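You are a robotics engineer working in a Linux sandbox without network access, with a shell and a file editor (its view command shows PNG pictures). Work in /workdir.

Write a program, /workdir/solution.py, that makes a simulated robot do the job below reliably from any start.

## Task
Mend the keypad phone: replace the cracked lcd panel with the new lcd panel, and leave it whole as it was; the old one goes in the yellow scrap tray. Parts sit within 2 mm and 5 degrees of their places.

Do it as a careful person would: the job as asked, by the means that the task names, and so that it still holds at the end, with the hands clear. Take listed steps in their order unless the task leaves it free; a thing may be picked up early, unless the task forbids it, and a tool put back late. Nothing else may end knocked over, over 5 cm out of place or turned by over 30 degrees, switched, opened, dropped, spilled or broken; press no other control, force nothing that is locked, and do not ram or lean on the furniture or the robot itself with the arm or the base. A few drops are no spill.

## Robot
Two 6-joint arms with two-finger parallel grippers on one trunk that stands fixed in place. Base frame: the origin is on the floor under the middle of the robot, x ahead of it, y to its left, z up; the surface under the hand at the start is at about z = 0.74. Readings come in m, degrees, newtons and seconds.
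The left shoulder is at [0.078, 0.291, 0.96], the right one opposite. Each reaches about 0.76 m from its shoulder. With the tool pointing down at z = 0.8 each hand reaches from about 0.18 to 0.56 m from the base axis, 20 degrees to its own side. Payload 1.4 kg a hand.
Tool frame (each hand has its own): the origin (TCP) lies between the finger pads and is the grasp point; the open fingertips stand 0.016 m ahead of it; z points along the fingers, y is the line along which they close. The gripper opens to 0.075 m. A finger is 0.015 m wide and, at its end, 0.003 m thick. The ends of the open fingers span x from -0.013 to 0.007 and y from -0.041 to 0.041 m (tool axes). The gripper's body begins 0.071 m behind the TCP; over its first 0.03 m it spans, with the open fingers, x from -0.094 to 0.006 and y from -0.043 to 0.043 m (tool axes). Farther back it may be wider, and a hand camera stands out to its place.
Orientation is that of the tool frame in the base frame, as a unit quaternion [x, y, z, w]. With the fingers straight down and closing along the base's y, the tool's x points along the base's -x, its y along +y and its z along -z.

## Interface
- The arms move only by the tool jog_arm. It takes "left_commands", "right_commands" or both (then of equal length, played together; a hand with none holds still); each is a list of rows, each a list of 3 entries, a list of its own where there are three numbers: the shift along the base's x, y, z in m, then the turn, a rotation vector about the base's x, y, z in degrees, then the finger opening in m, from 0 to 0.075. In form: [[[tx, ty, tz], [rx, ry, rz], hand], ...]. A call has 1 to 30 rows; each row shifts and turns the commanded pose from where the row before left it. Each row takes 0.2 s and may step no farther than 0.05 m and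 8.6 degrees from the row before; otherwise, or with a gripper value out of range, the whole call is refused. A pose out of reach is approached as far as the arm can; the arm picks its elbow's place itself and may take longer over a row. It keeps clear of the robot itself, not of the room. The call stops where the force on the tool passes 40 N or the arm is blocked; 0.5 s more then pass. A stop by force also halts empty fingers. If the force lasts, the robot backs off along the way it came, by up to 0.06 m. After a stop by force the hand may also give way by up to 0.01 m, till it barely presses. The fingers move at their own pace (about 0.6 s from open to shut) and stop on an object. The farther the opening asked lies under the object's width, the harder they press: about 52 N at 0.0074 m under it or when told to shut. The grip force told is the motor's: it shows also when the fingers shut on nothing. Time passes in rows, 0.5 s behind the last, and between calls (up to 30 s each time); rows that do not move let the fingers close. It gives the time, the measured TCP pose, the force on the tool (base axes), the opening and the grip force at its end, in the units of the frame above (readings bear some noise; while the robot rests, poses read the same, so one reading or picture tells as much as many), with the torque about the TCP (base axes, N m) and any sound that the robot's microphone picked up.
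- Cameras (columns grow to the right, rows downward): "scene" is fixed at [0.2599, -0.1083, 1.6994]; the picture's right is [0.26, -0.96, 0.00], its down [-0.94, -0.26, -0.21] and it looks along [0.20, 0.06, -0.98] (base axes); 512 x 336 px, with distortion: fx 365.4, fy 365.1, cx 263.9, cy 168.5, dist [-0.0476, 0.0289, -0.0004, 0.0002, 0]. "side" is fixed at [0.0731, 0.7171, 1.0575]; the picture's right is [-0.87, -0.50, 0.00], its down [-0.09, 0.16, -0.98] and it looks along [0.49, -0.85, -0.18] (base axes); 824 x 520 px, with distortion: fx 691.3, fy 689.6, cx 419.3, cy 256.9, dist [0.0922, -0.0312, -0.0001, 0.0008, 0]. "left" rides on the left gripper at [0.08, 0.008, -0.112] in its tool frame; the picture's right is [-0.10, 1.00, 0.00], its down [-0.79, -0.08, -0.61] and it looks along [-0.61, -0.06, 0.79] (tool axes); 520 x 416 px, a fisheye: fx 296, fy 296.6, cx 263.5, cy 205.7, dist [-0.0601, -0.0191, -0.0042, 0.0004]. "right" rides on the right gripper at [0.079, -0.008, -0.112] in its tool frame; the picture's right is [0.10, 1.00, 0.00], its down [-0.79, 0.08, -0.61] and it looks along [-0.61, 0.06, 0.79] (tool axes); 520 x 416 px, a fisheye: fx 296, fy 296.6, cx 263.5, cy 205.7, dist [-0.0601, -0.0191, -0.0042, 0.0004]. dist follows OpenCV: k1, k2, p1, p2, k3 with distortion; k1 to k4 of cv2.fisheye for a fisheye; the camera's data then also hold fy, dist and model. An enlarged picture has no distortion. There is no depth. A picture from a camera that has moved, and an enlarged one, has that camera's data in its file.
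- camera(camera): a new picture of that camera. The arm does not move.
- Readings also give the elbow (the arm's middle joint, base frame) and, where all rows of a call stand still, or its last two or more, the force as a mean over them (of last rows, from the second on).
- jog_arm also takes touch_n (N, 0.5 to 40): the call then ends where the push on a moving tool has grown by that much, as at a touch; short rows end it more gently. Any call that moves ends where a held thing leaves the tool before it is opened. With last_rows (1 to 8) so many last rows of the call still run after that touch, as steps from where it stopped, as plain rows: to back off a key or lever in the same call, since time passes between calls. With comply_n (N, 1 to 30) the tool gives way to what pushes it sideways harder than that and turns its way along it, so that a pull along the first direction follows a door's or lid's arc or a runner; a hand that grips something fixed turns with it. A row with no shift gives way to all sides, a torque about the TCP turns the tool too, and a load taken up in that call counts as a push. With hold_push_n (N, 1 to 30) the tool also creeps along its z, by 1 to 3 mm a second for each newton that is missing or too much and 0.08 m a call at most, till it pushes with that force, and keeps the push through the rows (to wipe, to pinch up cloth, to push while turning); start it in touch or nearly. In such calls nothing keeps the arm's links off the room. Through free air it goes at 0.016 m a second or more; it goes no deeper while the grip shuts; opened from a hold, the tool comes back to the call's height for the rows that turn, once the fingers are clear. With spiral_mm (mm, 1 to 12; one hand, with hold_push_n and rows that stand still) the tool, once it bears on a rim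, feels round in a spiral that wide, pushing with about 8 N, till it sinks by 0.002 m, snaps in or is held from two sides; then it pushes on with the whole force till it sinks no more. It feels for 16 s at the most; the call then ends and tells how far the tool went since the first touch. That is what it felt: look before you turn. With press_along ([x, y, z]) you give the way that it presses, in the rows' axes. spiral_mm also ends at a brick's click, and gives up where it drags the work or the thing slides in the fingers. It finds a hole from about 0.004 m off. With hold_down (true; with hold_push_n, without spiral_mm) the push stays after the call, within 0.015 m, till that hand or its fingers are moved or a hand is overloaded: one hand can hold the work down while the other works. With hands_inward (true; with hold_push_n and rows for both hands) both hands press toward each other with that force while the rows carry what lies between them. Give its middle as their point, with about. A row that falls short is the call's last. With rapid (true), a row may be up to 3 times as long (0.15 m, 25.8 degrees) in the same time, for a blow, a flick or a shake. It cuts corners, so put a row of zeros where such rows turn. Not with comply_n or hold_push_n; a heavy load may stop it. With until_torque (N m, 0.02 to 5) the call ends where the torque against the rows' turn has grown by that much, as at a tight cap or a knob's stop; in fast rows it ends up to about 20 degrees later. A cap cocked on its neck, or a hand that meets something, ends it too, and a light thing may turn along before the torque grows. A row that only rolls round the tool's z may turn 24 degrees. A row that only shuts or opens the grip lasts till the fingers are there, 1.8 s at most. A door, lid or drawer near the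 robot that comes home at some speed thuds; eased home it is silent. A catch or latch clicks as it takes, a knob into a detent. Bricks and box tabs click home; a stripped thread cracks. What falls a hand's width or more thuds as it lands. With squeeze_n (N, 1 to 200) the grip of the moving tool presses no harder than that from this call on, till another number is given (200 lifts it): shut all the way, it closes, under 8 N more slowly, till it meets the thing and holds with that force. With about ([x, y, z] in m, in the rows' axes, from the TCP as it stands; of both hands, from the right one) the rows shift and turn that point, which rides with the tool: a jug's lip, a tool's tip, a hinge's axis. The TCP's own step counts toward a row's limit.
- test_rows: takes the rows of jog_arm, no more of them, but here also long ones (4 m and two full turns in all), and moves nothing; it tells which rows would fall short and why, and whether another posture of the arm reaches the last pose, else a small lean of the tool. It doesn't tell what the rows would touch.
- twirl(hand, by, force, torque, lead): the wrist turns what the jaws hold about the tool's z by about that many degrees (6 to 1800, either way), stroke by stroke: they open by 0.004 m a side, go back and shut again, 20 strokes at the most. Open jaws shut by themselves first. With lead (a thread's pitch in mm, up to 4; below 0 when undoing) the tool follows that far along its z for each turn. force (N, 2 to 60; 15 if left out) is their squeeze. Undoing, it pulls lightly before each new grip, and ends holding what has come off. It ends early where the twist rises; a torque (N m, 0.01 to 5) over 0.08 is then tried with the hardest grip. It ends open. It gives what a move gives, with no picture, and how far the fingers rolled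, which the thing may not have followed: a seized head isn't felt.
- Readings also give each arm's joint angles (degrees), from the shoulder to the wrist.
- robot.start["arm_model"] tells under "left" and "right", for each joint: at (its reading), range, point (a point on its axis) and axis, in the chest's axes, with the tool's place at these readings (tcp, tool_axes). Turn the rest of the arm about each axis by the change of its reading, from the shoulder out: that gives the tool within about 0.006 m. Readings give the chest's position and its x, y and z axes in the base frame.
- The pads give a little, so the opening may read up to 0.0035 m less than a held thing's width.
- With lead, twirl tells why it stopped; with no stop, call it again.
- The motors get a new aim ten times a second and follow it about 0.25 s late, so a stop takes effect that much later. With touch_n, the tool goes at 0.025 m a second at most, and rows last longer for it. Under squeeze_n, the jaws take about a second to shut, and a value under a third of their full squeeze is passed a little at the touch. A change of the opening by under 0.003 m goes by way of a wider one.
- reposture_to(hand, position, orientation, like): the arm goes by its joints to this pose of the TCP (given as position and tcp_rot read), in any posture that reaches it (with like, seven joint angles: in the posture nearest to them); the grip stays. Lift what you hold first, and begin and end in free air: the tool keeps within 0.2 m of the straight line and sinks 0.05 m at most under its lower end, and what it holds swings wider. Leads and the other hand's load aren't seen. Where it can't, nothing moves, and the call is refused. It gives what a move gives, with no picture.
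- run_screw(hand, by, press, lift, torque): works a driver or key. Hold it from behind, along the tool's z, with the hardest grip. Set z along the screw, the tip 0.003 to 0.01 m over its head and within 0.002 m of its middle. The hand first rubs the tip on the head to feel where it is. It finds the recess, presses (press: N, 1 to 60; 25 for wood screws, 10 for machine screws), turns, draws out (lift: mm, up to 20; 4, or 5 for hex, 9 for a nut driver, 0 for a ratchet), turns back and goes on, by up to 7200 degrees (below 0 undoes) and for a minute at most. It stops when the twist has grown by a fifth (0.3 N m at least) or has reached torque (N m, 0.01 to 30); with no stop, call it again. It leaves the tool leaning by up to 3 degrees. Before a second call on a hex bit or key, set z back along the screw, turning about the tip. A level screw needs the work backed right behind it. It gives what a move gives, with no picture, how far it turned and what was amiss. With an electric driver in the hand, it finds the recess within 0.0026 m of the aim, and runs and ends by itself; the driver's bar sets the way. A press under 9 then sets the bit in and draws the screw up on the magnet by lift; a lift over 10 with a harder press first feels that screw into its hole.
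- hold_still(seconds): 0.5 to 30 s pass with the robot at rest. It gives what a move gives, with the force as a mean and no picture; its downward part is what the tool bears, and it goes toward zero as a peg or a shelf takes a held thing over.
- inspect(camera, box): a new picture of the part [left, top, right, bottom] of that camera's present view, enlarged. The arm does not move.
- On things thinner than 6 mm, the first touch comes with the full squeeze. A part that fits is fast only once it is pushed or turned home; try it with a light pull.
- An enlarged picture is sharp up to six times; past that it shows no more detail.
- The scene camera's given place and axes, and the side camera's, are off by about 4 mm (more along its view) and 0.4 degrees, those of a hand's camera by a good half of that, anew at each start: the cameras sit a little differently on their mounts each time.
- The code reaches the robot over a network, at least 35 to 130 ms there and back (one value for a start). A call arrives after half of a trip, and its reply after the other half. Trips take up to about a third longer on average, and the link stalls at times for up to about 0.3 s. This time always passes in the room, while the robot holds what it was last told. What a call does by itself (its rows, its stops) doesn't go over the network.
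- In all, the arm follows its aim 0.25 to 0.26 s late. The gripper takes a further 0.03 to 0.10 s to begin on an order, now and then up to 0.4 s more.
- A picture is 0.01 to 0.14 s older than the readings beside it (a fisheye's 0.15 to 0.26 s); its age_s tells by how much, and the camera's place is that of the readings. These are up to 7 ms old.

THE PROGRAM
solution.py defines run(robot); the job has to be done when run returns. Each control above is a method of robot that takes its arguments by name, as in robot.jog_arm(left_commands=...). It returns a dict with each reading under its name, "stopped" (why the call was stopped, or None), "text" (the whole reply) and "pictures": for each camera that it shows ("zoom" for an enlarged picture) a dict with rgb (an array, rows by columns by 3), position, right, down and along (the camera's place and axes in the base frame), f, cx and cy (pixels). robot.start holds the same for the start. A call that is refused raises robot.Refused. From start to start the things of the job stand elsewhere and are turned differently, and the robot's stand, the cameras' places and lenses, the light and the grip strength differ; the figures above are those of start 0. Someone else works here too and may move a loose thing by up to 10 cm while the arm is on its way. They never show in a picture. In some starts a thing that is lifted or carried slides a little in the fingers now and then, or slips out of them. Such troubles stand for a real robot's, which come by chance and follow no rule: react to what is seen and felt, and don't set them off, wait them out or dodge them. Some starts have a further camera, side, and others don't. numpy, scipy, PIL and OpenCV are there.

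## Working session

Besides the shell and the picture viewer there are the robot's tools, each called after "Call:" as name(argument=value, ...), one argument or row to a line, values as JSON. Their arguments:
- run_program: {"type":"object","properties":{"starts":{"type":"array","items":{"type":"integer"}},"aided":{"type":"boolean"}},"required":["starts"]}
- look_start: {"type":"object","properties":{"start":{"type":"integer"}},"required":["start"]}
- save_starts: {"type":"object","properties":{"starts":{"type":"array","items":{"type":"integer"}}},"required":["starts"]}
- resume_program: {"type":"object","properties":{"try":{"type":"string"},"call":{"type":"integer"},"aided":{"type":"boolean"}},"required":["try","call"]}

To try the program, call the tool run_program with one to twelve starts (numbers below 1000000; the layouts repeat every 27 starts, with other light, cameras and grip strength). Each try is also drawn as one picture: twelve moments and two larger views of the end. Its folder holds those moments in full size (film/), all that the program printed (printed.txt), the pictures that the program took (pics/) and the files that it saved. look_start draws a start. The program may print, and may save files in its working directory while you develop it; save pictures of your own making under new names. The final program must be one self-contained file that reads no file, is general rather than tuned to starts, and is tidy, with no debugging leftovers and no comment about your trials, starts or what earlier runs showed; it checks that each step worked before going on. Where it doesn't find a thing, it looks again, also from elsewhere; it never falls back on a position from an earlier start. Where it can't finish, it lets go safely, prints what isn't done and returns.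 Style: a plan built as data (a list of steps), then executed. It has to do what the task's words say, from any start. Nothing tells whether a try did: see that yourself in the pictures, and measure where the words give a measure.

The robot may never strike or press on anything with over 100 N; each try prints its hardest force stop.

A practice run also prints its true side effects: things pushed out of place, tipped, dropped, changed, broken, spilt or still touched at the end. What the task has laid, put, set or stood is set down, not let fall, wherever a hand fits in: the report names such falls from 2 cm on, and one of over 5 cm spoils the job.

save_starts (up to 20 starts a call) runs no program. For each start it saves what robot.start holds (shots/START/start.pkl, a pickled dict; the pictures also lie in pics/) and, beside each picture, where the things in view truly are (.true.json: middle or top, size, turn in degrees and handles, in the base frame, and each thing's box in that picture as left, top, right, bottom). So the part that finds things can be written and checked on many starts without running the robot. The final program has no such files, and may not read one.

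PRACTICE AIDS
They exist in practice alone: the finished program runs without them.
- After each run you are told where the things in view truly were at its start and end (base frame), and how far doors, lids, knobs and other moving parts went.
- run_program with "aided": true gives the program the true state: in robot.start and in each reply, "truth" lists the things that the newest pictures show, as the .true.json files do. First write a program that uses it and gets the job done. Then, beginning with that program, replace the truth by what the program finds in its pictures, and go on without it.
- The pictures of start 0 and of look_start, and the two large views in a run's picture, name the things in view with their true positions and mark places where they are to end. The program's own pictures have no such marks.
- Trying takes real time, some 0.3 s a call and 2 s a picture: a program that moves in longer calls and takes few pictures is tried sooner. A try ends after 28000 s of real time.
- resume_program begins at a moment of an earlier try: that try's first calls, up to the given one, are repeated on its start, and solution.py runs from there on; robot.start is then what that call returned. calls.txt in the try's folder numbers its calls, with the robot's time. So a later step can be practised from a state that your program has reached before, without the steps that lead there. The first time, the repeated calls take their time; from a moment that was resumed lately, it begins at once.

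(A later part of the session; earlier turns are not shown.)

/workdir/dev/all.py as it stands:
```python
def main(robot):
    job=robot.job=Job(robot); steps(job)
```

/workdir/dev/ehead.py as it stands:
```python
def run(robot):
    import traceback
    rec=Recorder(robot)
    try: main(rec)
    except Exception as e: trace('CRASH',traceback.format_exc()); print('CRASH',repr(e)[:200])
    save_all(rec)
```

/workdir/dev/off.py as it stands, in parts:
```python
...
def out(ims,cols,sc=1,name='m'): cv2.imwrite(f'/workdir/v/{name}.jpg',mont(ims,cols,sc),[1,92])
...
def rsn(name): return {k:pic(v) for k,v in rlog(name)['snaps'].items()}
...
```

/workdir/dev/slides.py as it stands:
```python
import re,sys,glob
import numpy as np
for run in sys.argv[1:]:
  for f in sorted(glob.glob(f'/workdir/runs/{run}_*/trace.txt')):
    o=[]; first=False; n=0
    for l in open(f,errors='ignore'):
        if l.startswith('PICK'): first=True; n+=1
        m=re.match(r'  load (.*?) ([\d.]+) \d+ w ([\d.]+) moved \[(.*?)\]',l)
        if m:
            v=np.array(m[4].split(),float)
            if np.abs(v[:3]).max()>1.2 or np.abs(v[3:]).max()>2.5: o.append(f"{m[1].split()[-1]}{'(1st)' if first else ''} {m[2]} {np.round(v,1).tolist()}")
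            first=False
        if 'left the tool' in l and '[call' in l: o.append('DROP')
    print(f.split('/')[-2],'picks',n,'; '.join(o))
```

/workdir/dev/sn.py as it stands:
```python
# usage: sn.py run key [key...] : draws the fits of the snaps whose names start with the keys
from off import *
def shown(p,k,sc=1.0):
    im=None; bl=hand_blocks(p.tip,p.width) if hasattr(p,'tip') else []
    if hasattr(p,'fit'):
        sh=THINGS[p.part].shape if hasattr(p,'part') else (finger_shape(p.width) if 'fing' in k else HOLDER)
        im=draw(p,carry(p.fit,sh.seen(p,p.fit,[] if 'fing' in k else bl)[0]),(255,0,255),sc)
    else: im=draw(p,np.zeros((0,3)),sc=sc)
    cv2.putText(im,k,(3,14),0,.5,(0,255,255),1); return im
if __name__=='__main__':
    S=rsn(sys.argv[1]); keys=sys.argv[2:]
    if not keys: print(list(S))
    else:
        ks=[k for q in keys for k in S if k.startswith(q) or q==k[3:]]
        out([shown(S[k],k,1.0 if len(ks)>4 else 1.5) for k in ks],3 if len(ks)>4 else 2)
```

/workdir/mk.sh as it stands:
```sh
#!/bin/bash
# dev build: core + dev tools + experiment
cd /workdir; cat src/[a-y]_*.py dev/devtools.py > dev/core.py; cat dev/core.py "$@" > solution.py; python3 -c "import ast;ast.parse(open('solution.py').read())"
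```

View /workdir/v/m.jpg

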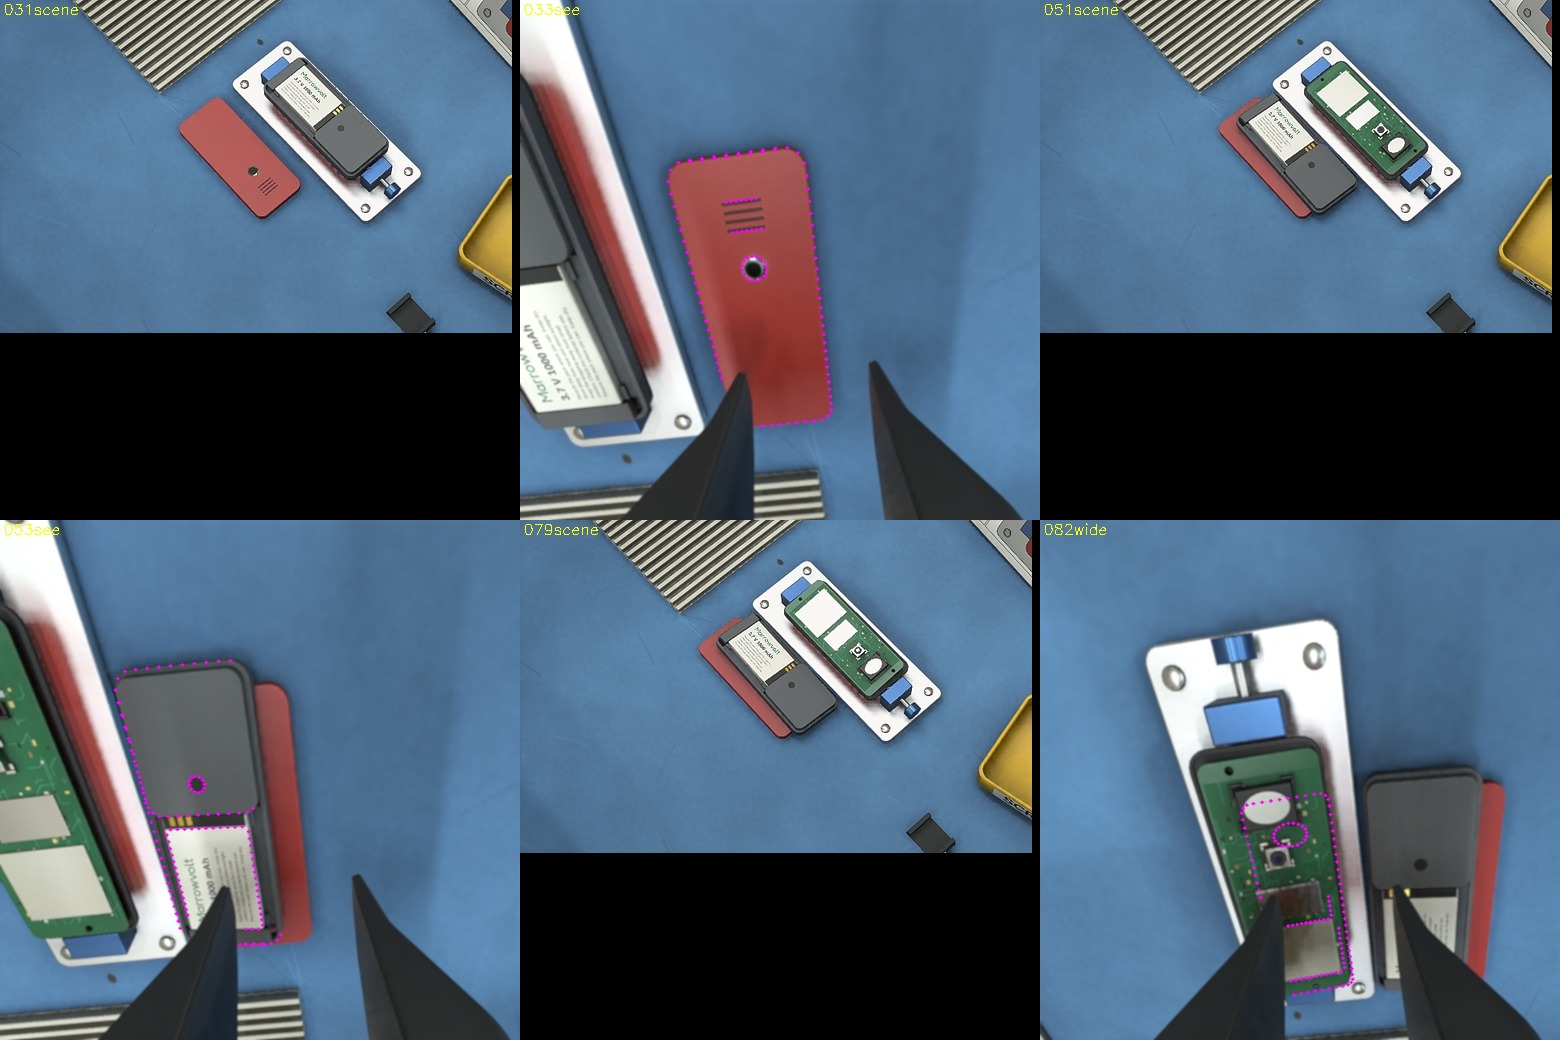

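```bash
cd /workdir; cat dev/t25.py; ./mk.sh dev/ehead.py dev/all.py; python3 -m pyflakes dev/core.py 2>/dev/null | head
```

```text
from off import *
import off
class R: n=0
L=[]
off.trace=lambda *a:None
import core
def tr(*a):
    L.append(' '.join(str(np.round(x,1)) if isinstance(x,(float,np.floating,np.ndarray)) else str(x) for x in a))
core.trace=tr
for s in map(int,sys.argv[1:] or range(27)):
    r=R(); r.start=start(s); j=Job(r); th=things(s)
    j.bare=np.ones(GRID.shape[:2],bool); j.strange=np.zeros(GRID.shape[:2],bool)
    y0=th['front housing']['centre'][1]*1000
    j.strange|=footprint(shift(480,y0-400,740),(100,200))
    j.poses[PHONE]=shift(530,y0,740); j.poses[TRAY]=tpose(th['scrap tray']); j.poses[NEW_PANEL]=tpose(th['new lcd panel'])
    j.poses[OLD_PANEL]=j.seat_of(OLD_PANEL)
    cur=[None]
    def pick(part,arm,grip): cur[0]=part; j.poses.pop(part)
    def sd(p): j.poses[cur[0]]=p
    j.pick=pick; j.set_down=sd
    for part in (COVER,HOUSING,BOARD):
        j.poses[part]=j.seat_of(part)
    L.clear()
    try:
        for part in (COVER,HOUSING,BOARD):
            a,g=j.fetch(part,lambda a,g:j.aside(part,a,g)); j.poses[part]=j.aside(part,a,g)
        L.append('|')
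        j.fetch(OLD_PANEL,j.in_tray); L.append('|')
        j.fetch(NEW_PANEL,lambda *_:j.seat_of(NEW_PANEL),True)
    except Trouble as t: L.append(str(t))
    print(s,y0,np.round(tpose(th['new lcd panel'])[:2,3]),round(heading(tpose(th['new lcd panel']))),'; '.join(L).replace('direct ',''),flush=True)
```

Call:
run_program(
  starts=[21,1,9,18,22,4,10,13],
)

```text
start 21: the program ran to its end; ended at 518 s after 410 calls; force stops 1, the hardest at 40 N; side effects: none; picture: runs/036_start21/film.png
truly, at the start (base frame, m): new lcd panel middle [0.585, -0.036, 0.742], turned -111.0 degrees; front housing middle [0.53, 0.092, 0.768], turned -90.0 degrees; rear housing middle [0.53, 0.092, 0.772], turned -90.0 degrees; red back cover middle [0.53, 0.092, 0.777], turned -90.0 degrees; scrap tray top [0.391, 0.053, 0.744], turned 24.0 degrees; yellow scrap tray middle [0.391, 0.053, 0.752], turned 24.0 degrees; purple cell middle [0.455, -0.233, 0.772], turned 98.0 degrees; purple cell middle [0.455, -0.283, 0.772], turned 145.0 degrees; purple cell middle [0.505, -0.233, 0.772], turned -90.0 degrees; purple cell middle [0.505, -0.283, 0.772], turned -43.0 degrees; purple cell middle [0.455, -0.333, 0.772], turned -168.0 degrees; purple cell middle [0.505, -0.333, 0.772], turned 4.0 degrees; purple cell middle [0.455, -0.383, 0.772], turned -121.0 degrees
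truly, at the end (base frame, m): new lcd panel middle [0.53, 0.068, 0.767], turned -90.0 degrees; green main board middle [0.53, 0.092, 0.771], turned -90.0 degrees; tiny loudspeaker middle [0.437, 0.081, 0.753], turned -14.0 degrees; white flat battery middle [0.409, 0.137, 0.749], turned -71.0 degrees; front housing middle [0.53, 0.092, 0.768], turned -90.0 degrees; rear housing middle [0.416, 0.119, 0.745], turned -71.0 degrees; red back cover middle [0.308, 0.188, 0.743], turned -90.0 degrees; cracked lcd panel middle [0.358, 0.045, 0.746], turned 139.0 degrees; scrap tray top [0.36, 0.04, 0.744], turned 20.0 degrees; yellow scrap tray middle [0.36, 0.04, 0.752], turned 20.0 degrees; purple cell middle [0.455, -0.383, 0.772], turned -121.0 degrees; purple cell middle [0.455, -0.333, 0.772], turned -168.0 degrees; purple cell middle [0.455, -0.233, 0.772], turned 98.0 degrees; purple cell middle [0.455, -0.283, 0.772], turned 145.0 degrees; purple cell middle [0.505, -0.383, 0.772], turned 51.0 degrees; purple cell middle [0.505, -0.233, 0.772], turned -90.0 degrees
take off the rear housing: the left arm was stopped: stopped in row 16 (left hand): the held thing left the tool; the commanded pose is now the measured one
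snap the rear housing on: the fingers missed the rear housing
snap the rear housing on: the left arm was stopped: stopped in row 1 (left hand): the force on the tool passed its limit at 40 N (the readings are from after the stop); the commanded pose is now the measured one
snap the rear housing on: the fingers missed the rear housing
snap the rear housing on: no hand can take the rear housing where it has to go
snap the rear housing on: no hand can take the rear housing where it has to go
not done: snap the rear housing on

start 1: the program ran to its end; ended at 423 s after 282 calls; force stops 0; side effects: none; picture: runs/036_start1/film.png
truly, at the start (base frame, m): new lcd panel middle [0.468, -0.131, 0.75], turned -103.0 degrees; front housing middle [0.53, 0.042, 0.768], turned -90.0 degrees; rear housing middle [0.53, 0.042, 0.772], turned -90.0 degrees; red back cover middle [0.53, 0.042, 0.777], turned -90.0 degrees; scrap tray top [0.592, -0.108, 0.744], turned 59.0 degrees; purple cell middle [0.455, -0.283, 0.772], turned 98.0 degrees; purple cell middle [0.455, -0.333, 0.772], turned 145.0 degrees; purple cell middle [0.505, -0.283, 0.772], turned -90.0 degrees; purple cell middle [0.455, -0.383, 0.772], turned -168.0 degrees; purple cell middle [0.505, -0.333, 0.772], turned -43.0 degrees; purple cell middle [0.505, -0.383, 0.772], turned 4.0 degrees; purple cell middle [0.455, -0.433, 0.772], turned -121.0 degrees; yellow scrap tray middle [0.592, -0.108, 0.752], turned 59.0 degrees; purple cell middle [0.505, -0.433, 0.772], turned 51.0 degrees; blue control board middle [0.59, -0.358, 0.755], turned -92.0 degrees
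truly, at the end (base frame, m): new lcd panel middle [0.53, 0.018, 0.767], turned -90.0 degrees; front housing middle [0.53, 0.042, 0.768], turned -90.0 degrees; rear housing middle [0.53, 0.042, 0.772], turned -90.0 degrees; red back cover middle [0.53, 0.042, 0.777], turned -90.0 degrees; cracked lcd panel middle [0.577, -0.117, 0.746], turned -160.0 degrees; scrap tray top [0.592, -0.108, 0.744], turned 59.0 degrees; purple cell middle [0.455, -0.433, 0.772], turned -121.0 degrees; purple cell middle [0.455, -0.383, 0.772], turned -168.0 degrees; purple cell middle [0.455, -0.333, 0.772], turned 145.0 degrees; purple cell middle [0.505, -0.433, 0.772], turned 51.0 degrees; purple cell middle [0.455, -0.283, 0.772], turned 98.0 degrees; purple cell middle [0.505, -0.383, 0.772], turned 4.0 degrees; purple cell middle [0.505, -0.333, 0.772], turned -43.0 degrees; power bank base middle [0.515, -0.553, 0.794], turned -90.0 degrees; purple cell middle [0.505, -0.283, 0.772], turned -90.0 degrees

start 9: the program ran to its end; ended at 308 s after 203 calls; force stops 0; side effects: kp board is still touched; picture: runs/036_start9/film.png
truly, at the start (base frame, m): new lcd panel middle [0.455, -0.026, 0.742], turned -98.0 degrees; front housing middle [0.53, 0.042, 0.768], turned -90.0 degrees; rear housing middle [0.53, 0.042, 0.772], turned -90.0 degrees; red back cover middle [0.53, 0.042, 0.777], turned -90.0 degrees; scrap tray top [0.337, -0.03, 0.744], turned -74.0 degrees; yellow scrap tray middle [0.337, -0.03, 0.752], turned -74.0 degrees; purple cell middle [0.455, -0.283, 0.772], turned 98.0 degrees; purple cell middle [0.455, -0.333, 0.772], turned 145.0 degrees; purple cell middle [0.505, -0.283, 0.772], turned -90.0 degrees; purple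 cell middle [0.505, -0.333, 0.772], turned -43.0 degrees; purple cell middle [0.455, -0.383, 0.772], turned -168.0 degrees
truly, at the end (base frame, m): new lcd panel middle [0.53, 0.018, 0.767], turned -90.0 degrees; green main board middle [0.417, 0.25, 0.764], turned -89.0 degrees; tiny loudspeaker middle [0.418, 0.214, 0.751], turned -89.0 degrees; camera module middle [0.417, 0.231, 0.758], turned -89.0 degrees; white flat battery middle [0.377, 0.144, 0.749], turned -90.0 degrees; front housing middle [0.53, 0.042, 0.768], turned -90.0 degrees; rear housing middle [0.377, 0.124, 0.745], turned -90.0 degrees; red back cover middle [0.308, 0.161, 0.743], turned -90.0 degrees; cracked lcd panel middle [0.332, -0.019, 0.746], turned 130.0 degrees; scrap tray top [0.337, -0.03, 0.744], turned -74.0 degrees; yellow scrap tray middle [0.337, -0.03, 0.752], turned -74.0 degrees; purple cell middle [0.455, -0.433, 0.772], turned -121.0 degrees; purple cell middle [0.455, -0.383, 0.772], turned -168.0 degrees; purple cell middle [0.455, -0.333, 0.772], turned 145.0 degrees; purple cell middle [0.505, -0.433, 0.772], turned 51.0 degrees; purple cell middle [0.455, -0.283, 0.772], turned 98.0 degrees
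put the board back: the board does not sit right in the fingers
put the board back: the board does not sit right in the fingers
put the board back: the board does not sit right in the fingers
put the board back: the board does not sit right in the fingers
put the board back: the board does not sit right in the fingers
not done: put the board back

start 18: the program ran to its end; ended at 385 s after 243 calls; force stops 0; side effects: none; picture: runs/036_start18/film.png
truly, at the start (base frame, m): new lcd panel middle [0.609, -0.138, 0.742], turned -80.0 degrees; front housing middle [0.53, 0.042, 0.768], turned -90.0 degrees; rear housing middle [0.53, 0.042, 0.772], turned -90.0 degrees; red back cover middle [0.53, 0.042, 0.777], turned -90.0 degrees; scrap tray top [0.369, 0.008, 0.744], turned 17.0 degrees; yellow scrap tray middle [0.369, 0.008, 0.752], turned 17.0 degrees; purple cell middle [0.455, -0.283, 0.772], turned 98.0 degrees; purple cell middle [0.505, -0.283, 0.772], turned -90.0 degrees; purple cell middle [0.455, -0.333, 0.772], turned 145.0 degrees; purple cell middle [0.505, -0.333, 0.772], turned -43.0 degrees; purple cell middle [0.455, -0.383, 0.772], turned -168.0 degrees; purple cell middle [0.505, -0.383, 0.772], turned 4.0 degrees; purple cell middle [0.455, -0.433, 0.772], turned -121.0 degrees; purple cell middle [0.505, -0.433, 0.772], turned 51.0 degrees; blue control board middle [0.59, -0.358, 0.755], turned -92.0 degrees
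truly, at the end (base frame, m): new lcd panel middle [0.53, 0.018, 0.767], turned -90.0 degrees; front housing middle [0.53, 0.042, 0.768], turned -90.0 degrees; rear housing middle [0.53, 0.042, 0.772], turned -90.0 degrees; red back cover middle [0.53, 0.042, 0.777], turned -90.0 degrees; cracked lcd panel middle [0.361, 0.014, 0.746], turned 137.0 degrees; scrap tray top [0.371, 0.01, 0.744], turned 17.0 degrees; purple cell middle [0.455, -0.433, 0.772], turned -121.0 degrees; purple cell middle [0.455, -0.383, 0.772], turned -168.0 degrees; purple cell middle [0.455, -0.333, 0.772], turned 145.0 degrees; purple cell middle [0.505, -0.433, 0.772], turned 51.0 degrees; purple cell middle [0.455, -0.283, 0.772], turned 98.0 degrees; purple cell middle [0.505, -0.383, 0.772], turned 4.0 degrees; purple cell middle [0.505, -0.333, 0.772], turned -43.0 degrees; power bank base middle [0.515, -0.553, 0.794], turned -90.0 degrees; purple cell middle [0.505, -0.283, 0.772], turned -90.0 degrees

start 22: the program ran to its end; ended at 466 s after 344 calls; force stops 0; side effects: none; picture: runs/036_start22/film.png
truly, at the start (base frame, m): new lcd panel middle [0.534, -0.025, 0.742], turned -53.0 degrees; front housing middle [0.53, 0.142, 0.768], turned -90.0 degrees; rear housing middle [0.53, 0.142, 0.772], turned -90.0 degrees; red back cover middle [0.53, 0.142, 0.777], turned -90.0 degrees; scrap tray top [0.387, 0.174, 0.744], turned -116.0 degrees; yellow scrap tray middle [0.387, 0.174, 0.752], turned -116.0 degrees; purple cell middle [0.455, -0.183, 0.772], turned 98.0 degrees; purple cell middle [0.455, -0.233, 0.772], turned 145.0 degrees; purple cell middle [0.505, -0.183, 0.772], turned -90.0 degrees; purple cell middle [0.455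, -0.283, 0.772], turned -168.0 degrees; purple cell middle [0.505, -0.233, 0.772], turned -43.0 degrees; purple cell middle [0.505, -0.283, 0.772], turned 4.0 degrees; purple cell middle [0.455, -0.333, 0.772], turned -121.0 degrees; purple cell middle [0.505, -0.333, 0.772], turned 51.0 degrees; blue control board middle [0.59, -0.258, 0.755], turned -92.0 degrees
truly, at the end (base frame, m): new lcd panel middle [0.53, 0.118, 0.767], turned -90.0 degrees; front housing middle [0.53, 0.142, 0.768], turned -90.0 degrees; rear housing middle [0.53, 0.142, 0.772], turned -90.0 degrees; red back cover middle [0.53, 0.142, 0.777], turned -90.0 degrees; cracked lcd panel middle [0.38, 0.175, 0.746], turned 159.0 degrees; scrap tray top [0.387, 0.174, 0.744], turned -116.0 degrees; purple cell middle [0.455, -0.333, 0.772], turned -121.0 degrees; purple cell middle [0.455, -0.283, 0.772], turned -168.0 degrees; power bank base middle [0.515, -0.453, 0.794], turned -90.0 degrees; purple cell middle [0.505, -0.333, 0.772], turned 51.0 degrees; purple cell middle [0.455, -0.233, 0.772], turned 145.0 degrees; purple cell middle [0.505, -0.283, 0.772], turned 4.0 degrees; yellow scrap tray middle [0.387, 0.174, 0.752], turned -116.0 degrees; purple cell middle [0.455, -0.183, 0.772], turned 98.0 degrees; purple cell middle [0.505, -0.233, 0.772], turned -43.0 degrees
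fit the new panel: the new panel is not where it was

start 4: the program ran to its end; ended at 194 s after 113 calls; force stops 0; side effects: none; picture: runs/036_start4/film.png
truly, at the start (base frame, m): new lcd panel middle [0.48, -0.13, 0.742], turned -124.0 degrees; front housing middle [0.53, 0.092, 0.768], turned -90.0 degrees; rear housing middle [0.53, 0.092, 0.772], turned -90.0 degrees; red back cover middle [0.53, 0.092, 0.777], turned -90.0 degrees; scrap tray top [0.606, -0.06, 0.744], turned -74.0 degrees; purple cell middle [0.455, -0.233, 0.772], turned 98.0 degrees; purple cell middle [0.455, -0.283, 0.772], turned 145.0 degrees; purple cell middle [0.505, -0.233, 0.772], turned -90.0 degrees; purple cell middle [0.505, -0.283, 0.772], turned -43.0 degrees; purple cell middle [0.455, -0.333, 0.772], turned -168.0 degrees; purple cell middle [0.505, -0.333, 0.772], turned 4.0 degrees; purple cell middle [0.455, -0.383, 0.772], turned -121.0 degrees; purple cell middle [0.505, -0.383, 0.772], turned 51.0 degrees; yellow scrap tray middle [0.606, -0.06, 0.752], turned -74.0 degrees; blue control board middle [0.59, -0.308, 0.755], turned -92.0 degrees
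truly, at the end (base frame, m): new lcd panel middle [0.48, -0.13, 0.742], turned -124.0 degrees; green main board middle [0.53, 0.093, 0.771], turned -90.0 degrees; tiny loudspeaker middle [0.484, 0.053, 0.742], turned -89.0 degrees; white flat battery middle [0.376, 0.182, 0.749], turned -90.0 degrees; front housing middle [0.53, 0.092, 0.768], turned -90.0 degrees; rear housing middle [0.377, 0.163, 0.745], turned -90.0 degrees; red back cover middle [0.307, 0.195, 0.743], turned -90.0 degrees; scrap tray top [0.606, -0.06, 0.744], turned -74.0 degrees; purple cell middle [0.455, -0.383, 0.772], turned -121.0 degrees; purple cell middle [0.455, -0.333, 0.772], turned -168.0 degrees; purple cell middle [0.455, -0.283, 0.772], turned 145.0 degrees; purple cell middle [0.505, -0.383, 0.772], turned 51.0 degrees; purple cell middle [0.505, -0.333, 0.772], turned 4.0 degrees; power bank base middle [0.515, -0.503, 0.794], turned -90.0 degrees; purple cell middle [0.455, -0.233, 0.772], turned 98.0 degrees; purple cell middle [0.505, -0.283, 0.772], turned -43.0 degrees
take out the board: the board does not sit right in the fingers
put the cracked panel in the scrap tray: the cracked panel is not where it was
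put the cracked panel in the scrap tray: the cracked panel is not where it was
put the cracked panel in the scrap tray: the cracked panel is not where it was
put the cracked panel in the scrap tray: the cracked panel is not where it was
put the cracked panel in the scrap tray: no hand can take the cracked panel where it has to go
not done: put the cracked panel in the scrap tray

start 10: the program ran to its end; ended at 531 s after 371 calls; force stops 0; side effects: none; picture: runs/036_start10/film.png
truly, at the start (base frame, m): new lcd panel middle [0.397, -0.042, 0.742], turned -91.0 degrees; front housing middle [0.53, 0.042, 0.768], turned -90.0 degrees; rear housing middle [0.53, 0.042, 0.772], turned -90.0 degrees; red back cover middle [0.53, 0.042, 0.777], turned -90.0 degrees; scrap tray top [0.606, -0.113, 0.744], turned -152.0 degrees; purple cell middle [0.455, -0.283, 0.772], turned 98.0 degrees; purple cell middle [0.455, -0.333, 0.772], turned 145.0 degrees; purple cell middle [0.505, -0.283, 0.772], turned -90.0 degrees; purple cell middle [0.505, -0.333, 0.772], turned -43.0 degrees; purple cell middle [0.455, -0.383, 0.772], turned -168.0 degrees; purple cell middle [0.505, -0.383, 0.772], turned 4.0 degrees; purple cell middle [0.455, -0.433, 0.772], turned -121.0 degrees; yellow scrap tray middle [0.606, -0.113, 0.752], turned -152.0 degrees; purple cell middle [0.505, -0.433, 0.772], turned 51.0 degrees; blue control board middle [0.59, -0.358, 0.755], turned -92.0 degrees; grey top plate middle [0.68, -0.358, 0.752], turned -88.0 degrees
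truly, at the end (base frame, m): new lcd panel middle [0.53, 0.018, 0.767], turned -90.0 degrees; front housing middle [0.53, 0.042, 0.768], turned -90.0 degrees; rear housing middle [0.53, 0.042, 0.772], turned -90.0 degrees; red back cover middle [0.53, 0.042, 0.777], turned -90.0 degrees; cracked lcd panel middle [0.596, -0.119, 0.746], turned -161.0 degrees; scrap tray top [0.606, -0.113, 0.744], turned -152.0 degrees; purple cell middle [0.455, -0.433, 0.772], turned -121.0 degrees; purple cell middle [0.455, -0.383, 0.772], turned -168.0 degrees; purple cell middle [0.455, -0.333, 0.772], turned 145.0 degrees; purple cell middle [0.505, -0.433, 0.772], turned 51.0 degrees; purple cell middle [0.455, -0.283, 0.772], turned 98.0 degrees; purple cell middle [0.505, -0.383, 0.772], turned 4.0 degrees; purple cell middle [0.505, -0.333, 0.772], turned -43.0 degrees; power bank base middle [0.515, -0.553, 0.794], turned -90.0 degrees; purple cell middle [0.505, -0.283, 0.772], turned -90.0 degrees

start 13: the program ran to its end; ended at 433 s after 303 calls; force stops 0; side effects: none; picture: runs/036_start13/film.png
truly, at the start (base frame, m): new lcd panel middle [0.506, -0.023, 0.742], turned -77.0 degrees; front housing middle [0.53, 0.142, 0.768], turned -90.0 degrees; rear housing middle [0.53, 0.142, 0.772], turned -90.0 degrees; red back cover middle [0.53, 0.142, 0.777], turned -90.0 degrees; scrap tray top [0.624, -0.035, 0.744], turned -63.0 degrees; purple cell middle [0.455, -0.183, 0.772], turned 98.0 degrees; purple cell middle [0.455, -0.233, 0.772], turned 145.0 degrees; purple cell middle [0.505, -0.183, 0.772], turned -90.0 degrees; purple cell middle [0.455, -0.283, 0.772], turned -168.0 degrees; purple cell middle [0.505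, -0.233, 0.772], turned -43.0 degrees; purple cell middle [0.505, -0.283, 0.772], turned 4.0 degrees; purple cell middle [0.455, -0.333, 0.772], turned -121.0 degrees; purple cell middle [0.505, -0.333, 0.772], turned 51.0 degrees; yellow scrap tray middle [0.624, -0.035, 0.752], turned -63.0 degrees
truly, at the end (base frame, m): new lcd panel middle [0.53, 0.118, 0.767], turned -90.0 degrees; front housing middle [0.53, 0.142, 0.768], turned -90.0 degrees; rear housing middle [0.53, 0.142, 0.772], turned -90.0 degrees; red back cover middle [0.53, 0.142, 0.777], turned -90.0 degrees; cracked lcd panel middle [0.618, -0.037, 0.746], turned 116.0 degrees; scrap tray top [0.624, -0.035, 0.744], turned -63.0 degrees; purple cell middle [0.455, -0.333, 0.772], turned -121.0 degrees; purple cell middle [0.455, -0.283, 0.772], turned -168.0 degrees; purple cell middle [0.505, -0.333, 0.772], turned 51.0 degrees; power bank base middle [0.515, -0.453, 0.794], turned -90.0 degrees; purple cell middle [0.455, -0.233, 0.772], turned 145.0 degrees; purple cell middle [0.505, -0.283, 0.772], turned 4.0 degrees; purple cell middle [0.455, -0.183, 0.772], turned 98.0 degrees; purple cell middle [0.505, -0.233, 0.772], turned -43.0 degrees
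take out the board: the fingers missed the board
```

```bash
cd /workdir; echo "--- 4"; sed -n '/take out the board/,$p' runs/036_start4/trace.txt | cut -c1-200 | head -40; echo "--- 9"; sed -n '/put the board back/,$p' runs/036_start9/trace.txt | cut -c1-200 | head -24; python3 dev/slides.py 036
```

```text
--- 4
===== take out the board n 63
direct 2.0 left (270, 0)
PICK board left (270, 0) n 63
  sync left 0.93 158 [ 0.71  0.88 -0.04  0.01 -0.04  0.15]
  see board 0.95 140 moved [ 0.15  0.52 -0.22  0.39  0.24  0.00] at [528.70  89.75 768.19] tilt 0.46 seat [ 0.15  0.52 -0.22  0.39  0.24  0.00]
  lined [-0.13  0.48 -1.15  0.66  0.60 -0.07] n 68
  sync left 0.97 135 [ 0.41  0.31  0.48 -0.04 -0.09  0.03]
  see board 0.9 125 moved [ 0.23 -0.13  0.31 -0.28 -0.11 -0.03] at [528.93  89.62 768.50] tilt 0.17 seat [ 0.38  0.39  0.09  0.11  0.13 -0.03]
   land 5 5 sank 5.63 ahead [ 0.13  2.89  0.71 -0.38  0.08  0.02] lag 1.57 push 1.77 F [-5.30  3.00  6.20]
  grip 43.5 n 71 [-1.85 -0.44  1.77 -0.66 -0.99 -0.13]
  load board 0.67 56 w 16.7 moved [-2.44 -1.60  0.43 -1.05  0.07  0.25] held [ 2.43  2.03 -2.38  1.71  0.91 -0.11]
SET DOWN board [448.00 126.00 740.00] n 73
  load board 0.32 30 w 0.0 moved [ 10.63 -11.47  -0.23  -0.69   1.18  -0.21] held [-8.19 13.48 -1.49  2.42 -0.27  0.07]
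TROUBLE take out the board the board does not sit right in the fingers n 75
===== put the cracked panel in the scrap tray n 78
direct -934.17 right (270, 5)
relay 2.0 1.8 [350.00   0.00 740.00] -90.0 left (270, 5) right (270, -15)
PICK cracked panel left (270, 5) n 78
  sync left 0.83 200 [-1.50 -0.78 -0.98  0.23  0.05 -0.14]
  poor 0.62 [533.11  57.46 774.31]
  wide 0.67 60 [522.93  57.96 772.92]
  see cracked panel 0.67 60 moved [-5.70 -7.40  7.56  8.70 -3.40 -1.08] at [522.93  57.96 772.92] tilt 9.34 seat [-5.70 -7.40  7.56  8.70 -3.40 -1.08]
TROUBLE put the cracked panel in the scrap tray the cracked panel is not where it was n 82
search cracked panel 0.87 [ 478.00 -128.00  740.00] -52.5
direct 1.65 right (0, -15)
PICK cracked panel right (0, -15) n 88
  see cracked panel 0.82 67 moved [-1.64 -3.36 -0.84 -2.86 -2.53 18.96] at [ 476.36 -131.36  739.16] tilt 3.8 seat 
TROUBLE put the cracked panel in the scrap tray the cracked panel is not where it was n 90
search cracked panel 0.76 [ 476.00 -128.00  740.00] -52.5
direct 1.65 right (0, -15)
PICK cracked panel right (0, -15) n 96
  see cracked panel 0.8 66 moved [ 0.37 -2.98 -1.05 -2.72 -2.59 18.87] at [ 476.37 -130.98  738.95] tilt 3.74 seat 
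TROUBLE put the cracked panel in the scrap tray the cracked panel is not where it was n 98
search cracked panel 0.77 [ 690.00 -280.00  740.00] -120.0
direct -2.27 right (270, -42)
relay -2.27 1.8 [350.00   0.00 740.00] -60.0 right (270, -42) right (270, -15)
PICK cracked panel right (270, -42) n 104
  poor 0.23 [ 712.77 -300.61  748.20]
  wide 0.68 52 [ 661.48 -279.22  771.51]
  see cracked panel 0.68 52 moved [-28.52   0.78  31.51  -4.24  20.12  -8.29] at [ 661.48 -279.22  771.51] tilt 20.54 seat 
--- 9
===== put the board back n 148
direct 1.9 left (270, 10)
PICK board left (270, 10) n 148
  see board 0.96 150 moved [ 0.94  1.47 -0.39 -0.07 -0.22  0.16] at [447.67  91.91 737.90] tilt 0.67 seat 
  lined [-0.37  0.43 -0.73  0.48  0.71 -0.24] n 153
  see board 0.94 138 moved [-1.20 -1.81 -0.21  0.02  0.04 -0.24] at [446.47  90.11 737.69] tilt 0.68 seat 
   land 5 5 sank 4.53 ahead [ 0.07  3.20 -0.05  0.06  0.09 -0.00] lag 1.61 push 1.53 F [-4.50  2.20  7.00]
  grip 41.0 n 156 [-3.09  1.13  0.05  0.14 -0.43  0.01]
  load board 0.9 130 w 41.0 moved [ 0.07 -1.58 -2.41 16.16  1.14 -0.04] held [ -0.13   1.49   3.25 -26.30  -0.74  -0.10]
FIT board n 158
  load board 0.44 67 w 41.5 moved [-1.12  1.11 -5.93 -0.58  5.36  0.74] held [ -0.62   0.49   9.31 -25.37  -5.88  -1.78]
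TROUBLE put the board back the board does not sit right in the fingers n 160
SET DOWN board [396.00 256.00 740.00] n 162
  load board 0.79 117 w 41.3 moved [ 0.20  0.70 -2.82 20.87  0.39  1.95] held [ -0.13   3.00   5.39 -47.26  -0.80  -0.41]
   land 15.19 15.19 sank 17.74 ahead [ 0.06  1.72 -0.04 -0.07 -0.01  0.08] lag 1.71 push 0.66 F [-1.50 -0.50  1.80]
   land 15.19 19.19 sank 18.09 ahead [ 0.09  2.37  0.02 -0.09  0.00  0.09] lag 1.71 push 0.66 F [-1.90 -0.80  5.70]
direct 1.9 left (270, 10)
PICK board left (270, 10) n 181
  see board 0.94 148 moved [ 1.77  1.81 -3.54  1.07  0.59 -0.07] at [401.31 260.71 736.46] tilt 1.22 seat 
  lined [-0.93 -0.48 -0.68  0.65 -0.22 -0.22] n 186
  see board 0.9 133 moved [ 0.08 -1.20  0.36  0.05  0.07 -0.06] at [401.39 259.50 736.82] tilt 1.29 seat 
   land 5 5 sank 3.93 ahead [ 0.01  2.77 -0.04  0.08 -0.03  0.02] lag 1.42 push 1.16 F [-4.10  0.20  6.80]
  grip 41.3 n 189 [-1.84  2.11 -0.03  0.86 -0.18  0.28]
  load board 0.49 70 w 41.3 moved [ -0.51   0.91 -11.17   3.45   0.87   0.33] held [  0.18  -2.05  12.69 -14.32  -0.54  -0.71]
036_start1 picks 10 board(1st) 0.78 [-0.3, -1.5, -0.4, 0.3, 0.8, -0.7]; housing 0.8 [-0.1, -0.3, -0.4, -3.2, 0.2, -0.3]
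036_start10 picks 10 
036_start13 picks 11 
036_start18 picks 9 panel 0.96 [0.0, 0.0, 0.2, -3.0, -0.3, -0.0]
036_start21 picks 10 DROP; board(1st) 0.77 [0.2, -0.2, -1.5, -0.1, -0.2, 0.3]
036_start22 picks 10 
036_start4 picks 7 board(1st) 0.67 [-2.4, -1.6, 0.4, -1.0, 0.1, 0.2]; board 0.32 [10.6, -11.5, -0.2, -0.7, 1.2, -0.2]
036_start9 picks 7 board(1st) 0.9 [0.1, -1.6, -2.4, 16.2, 1.1, -0.0]; board 0.44 [-1.1, 1.1, -5.9, -0.6, 5.4, 0.7]; board 0.79 [0.2, 0.7, -2.8, 20.9, 0.4, 2.0]; board(1st) 0.49 [-0.5, 0.9, -11.2, 3.4, 0.9, 0.3]; board 0.48 [0.3, 0.5, -6.1, -2.0, 0.7, 0.5]; board 0.42 [0.3, 1.8, 0.5, 5.7, 1.9, 1.4]; board 0.42 [0.2, -0.3, -4.4, -1.0, 1.0, 0.4]
```

```bash
cd /workdir; echo "--- 21"; grep -an "=====\|TROUBLE\|PICK\|SET DOWN\|\[call\|  load\|  grip" runs/036_start21/trace.txt | cut -c1-190 | head -90
```

```text
--- 21
1:===== find the phone, the scrap tray and the new panel n 0
10:===== take off the cover n 13
12:PICK cover left (270, 0) n 13
21:  grip 47.5 n 25 [ 0.19 -0.06 -0.53 -0.06  0.28  0.08]
22:  [call 26] None pop
23:  load cover 0.84 81 w 47.5 moved [-0.12  0.62 -0.54  0.33  0.01 -0.24] held [ 0.10 -0.53  2.48 -0.27 -0.28  0.15]
24:SET DOWN cover [310.00 188.00 740.00] n 27
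25:  load cover 0.89 86 w 47.5 moved [ 0.12 -0.05  0.09 -0.27  0.26  0.17] held [-0.04 -0.48  2.40 -0.02 -0.53 -0.04]
28:===== take off the rear housing n 37
30:PICK rear housing left (270, 0) n 37
39:  grip 47.5 n 48 [ 0.19 -0.00  0.34 -0.38  0.20  0.06]
40:  [call 49] None pop
41:  load rear housing 0.81 125 w 47.5 moved [-0.21 -0.16  0.14  0.08  0.08  0.02] held [ 0.20  0.16  1.23  0.30 -0.29 -0.09]
42:SET DOWN rear housing [382.00 182.00 740.00] n 50
43:  [call 51] stopped in row 16 (left hand): the held thing left the tool; the commanded pose is now the measured one None
44:TROUBLE take off the rear housing the left arm was stopped: stopped in row 16 (left hand): the held thing left the tool; the commanded pose is now the measured one n 51
45:===== take out the board n 56
47:PICK board left (270, 0) n 56
57:  grip 41.5 n 69 [-0.22 -0.23 -0.38 -0.70 -0.52  0.23]
58:  load board 0.74 99 w 41.5 moved [ 0.02  0.27 -0.53  0.02  0.69  0.06] held [-0.04 -0.03 -1.46  0.69 -0.17 -0.28]
59:SET DOWN board [328.00 -44.00 740.00] n 71
60:  load board 0.77 104 w 41.5 moved [ 0.05 -0.00 -0.06  0.08 -0.18  0.02] held [ 0.00 -0.07 -1.40  0.63 -0.36 -0.29]
63:===== put the cracked panel in the scrap tray n 81
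65:PICK cracked panel left (270, 5) n 81
72:  grip 34.1 n 95 [ 0.02  2.59 -0.96 -0.18 -0.49  0.36]
73:  load cracked panel 0.89 57 w 34.1 moved [-0.09 -0.91 -0.66  0.34  0.21 -0.10] held [ 0.07 -1.73  1.38 -5.16  0.29 -0.25]
75:SET DOWN cracked panel [382.87  52.31 744.00] n 99
76:  load cracked panel 0.89 58 w 34.1 moved [ 0.11 -0.10 -0.28  0.06 -0.32 -0.25] held [ 0.06 -1.86  1.67 -5.38  0.05 -0.00]
80:===== fit the new panel n 111
83:PICK new panel right (270, -35) n 111
88:  grip 33.9 n 119 [ 1.17 -0.35  0.60  0.01 -0.18  0.07]
89:  load new panel 0.97 90 w 33.9 moved [-0.12 -0.04 -1.02 -0.08  0.19  0.01] held [ 0.08 -0.29  3.93 35.08 -0.01 -0.08]
90:SET DOWN new panel [430.00 -50.00 740.00] n 121
91:  load new panel 0.97 90 w 33.9 moved [ 0.15  0.24 -0.12  0.09  0.05  0.05] held [ 0.06 -0.56  4.06 35.02 -0.11 -0.10]
93:PICK new panel left (270, 5) n 128
104:  grip 34.1 n 177 [ 1.33 -1.63  0.43 -0.05 -0.12 -0.35]
105:  load new panel 0.98 89 w 34.1 moved [ 0.07  0.18  0.07 -0.70 -1.28  0.58] held [ 0.04  0.59  0.34 -5.03  1.60 -0.15]
107:  load new panel 0.93 85 w 34.1 moved [ 0.01  0.05 -0.05  0.25 -0.19  0.05] held [ 0.03  0.54  0.38 -5.28  1.78 -0.20]
123:  load new panel 0.98 89 w 34.1 moved [-0.01 -0.10  0.15 -0.91  0.03 -0.03] held [ 0.04  0.63  0.24 -4.37  1.75 -0.17]
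129:===== put the board back n 219
131:PICK board left (270, 5) n 219
138:  grip 41.2 n 231 [-1.32  0.26 -0.16  0.19 -0.07 -0.29]
139:  load board 0.77 105 w 41.2 moved [ 0.19 -0.23 -1.54 -0.11 -0.20  0.27] held [-0.02  0.79  1.92 -5.13 -0.25  0.02]
141:  load board 0.75 101 w 41.2 moved [-0.03 -0.04  0.06 -0.08 -0.25 -0.15] held [ 0.02  0.82  1.86 -5.05 -0.01  0.18]
148:  load board 0.72 97 w 41.1 moved [ 0.03  0.07  0.74  0.46 -0.11 -0.33] held [-0.01  0.76  1.11 -5.51  0.08  0.51]
154:===== snap the rear housing on n 250
156:PICK rear housing left (270, 14) n 250
169:  grip 33.5 n 300 [-2.01  2.53 -6.87  0.87  0.57 -0.46]
170:TROUBLE snap the rear housing on the fingers missed the rear housing n 300
173:PICK rear housing left (270, 14) n 302
184:  [call 351] stopped in row 1 (left hand): the force on the tool passed its limit at 40 N (the readings are from after the stop); the commanded pose is now the measured one None
185:TROUBLE snap the rear housing on the left arm was stopped: stopped in row 1 (left hand): the force on the tool passed its limit at 40 N (the readings are from after the stop); the comman
188:PICK rear housing left (270, 14) n 355
203:  grip 49.7 n 406 [ 5.11  2.71 -0.87  1.58 -0.12  6.94]
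204:TROUBLE snap the rear housing on the fingers missed the rear housing n 406
207:TROUBLE snap the rear housing on no hand can take the rear housing where it has to go n 408
210:TROUBLE snap the rear housing on no hand can take the rear housing where it has to go n 410
```

```bash
cd /workdir/dev; python3 - <<'X'
from sn import *
S=rsn('036_start4'); print([k for k in S if 63<int(k[:3])<85])
T=rsn('036_start9'); print([k for k in T if 148<int(k[:3])<200])
ims=[shown(S[k],'4:'+k) for k in S if k[3:] in('see','load') and 68<int(k[:3])<83][:4]+[shown(T[k],'9:'+k) for k in T if k[3:] in('see','load') and 153<int(k[:3])<193][:8]
out(ims,4,0.85)
X
```

```text
['065phone', '065see', '069phone', '069see', '073load', '075load', '080phone', '082wide', '082see']
['150see', '154see', '158load', '160load', '164load', '183see', '187see', '191load', '195load', '199load']
```

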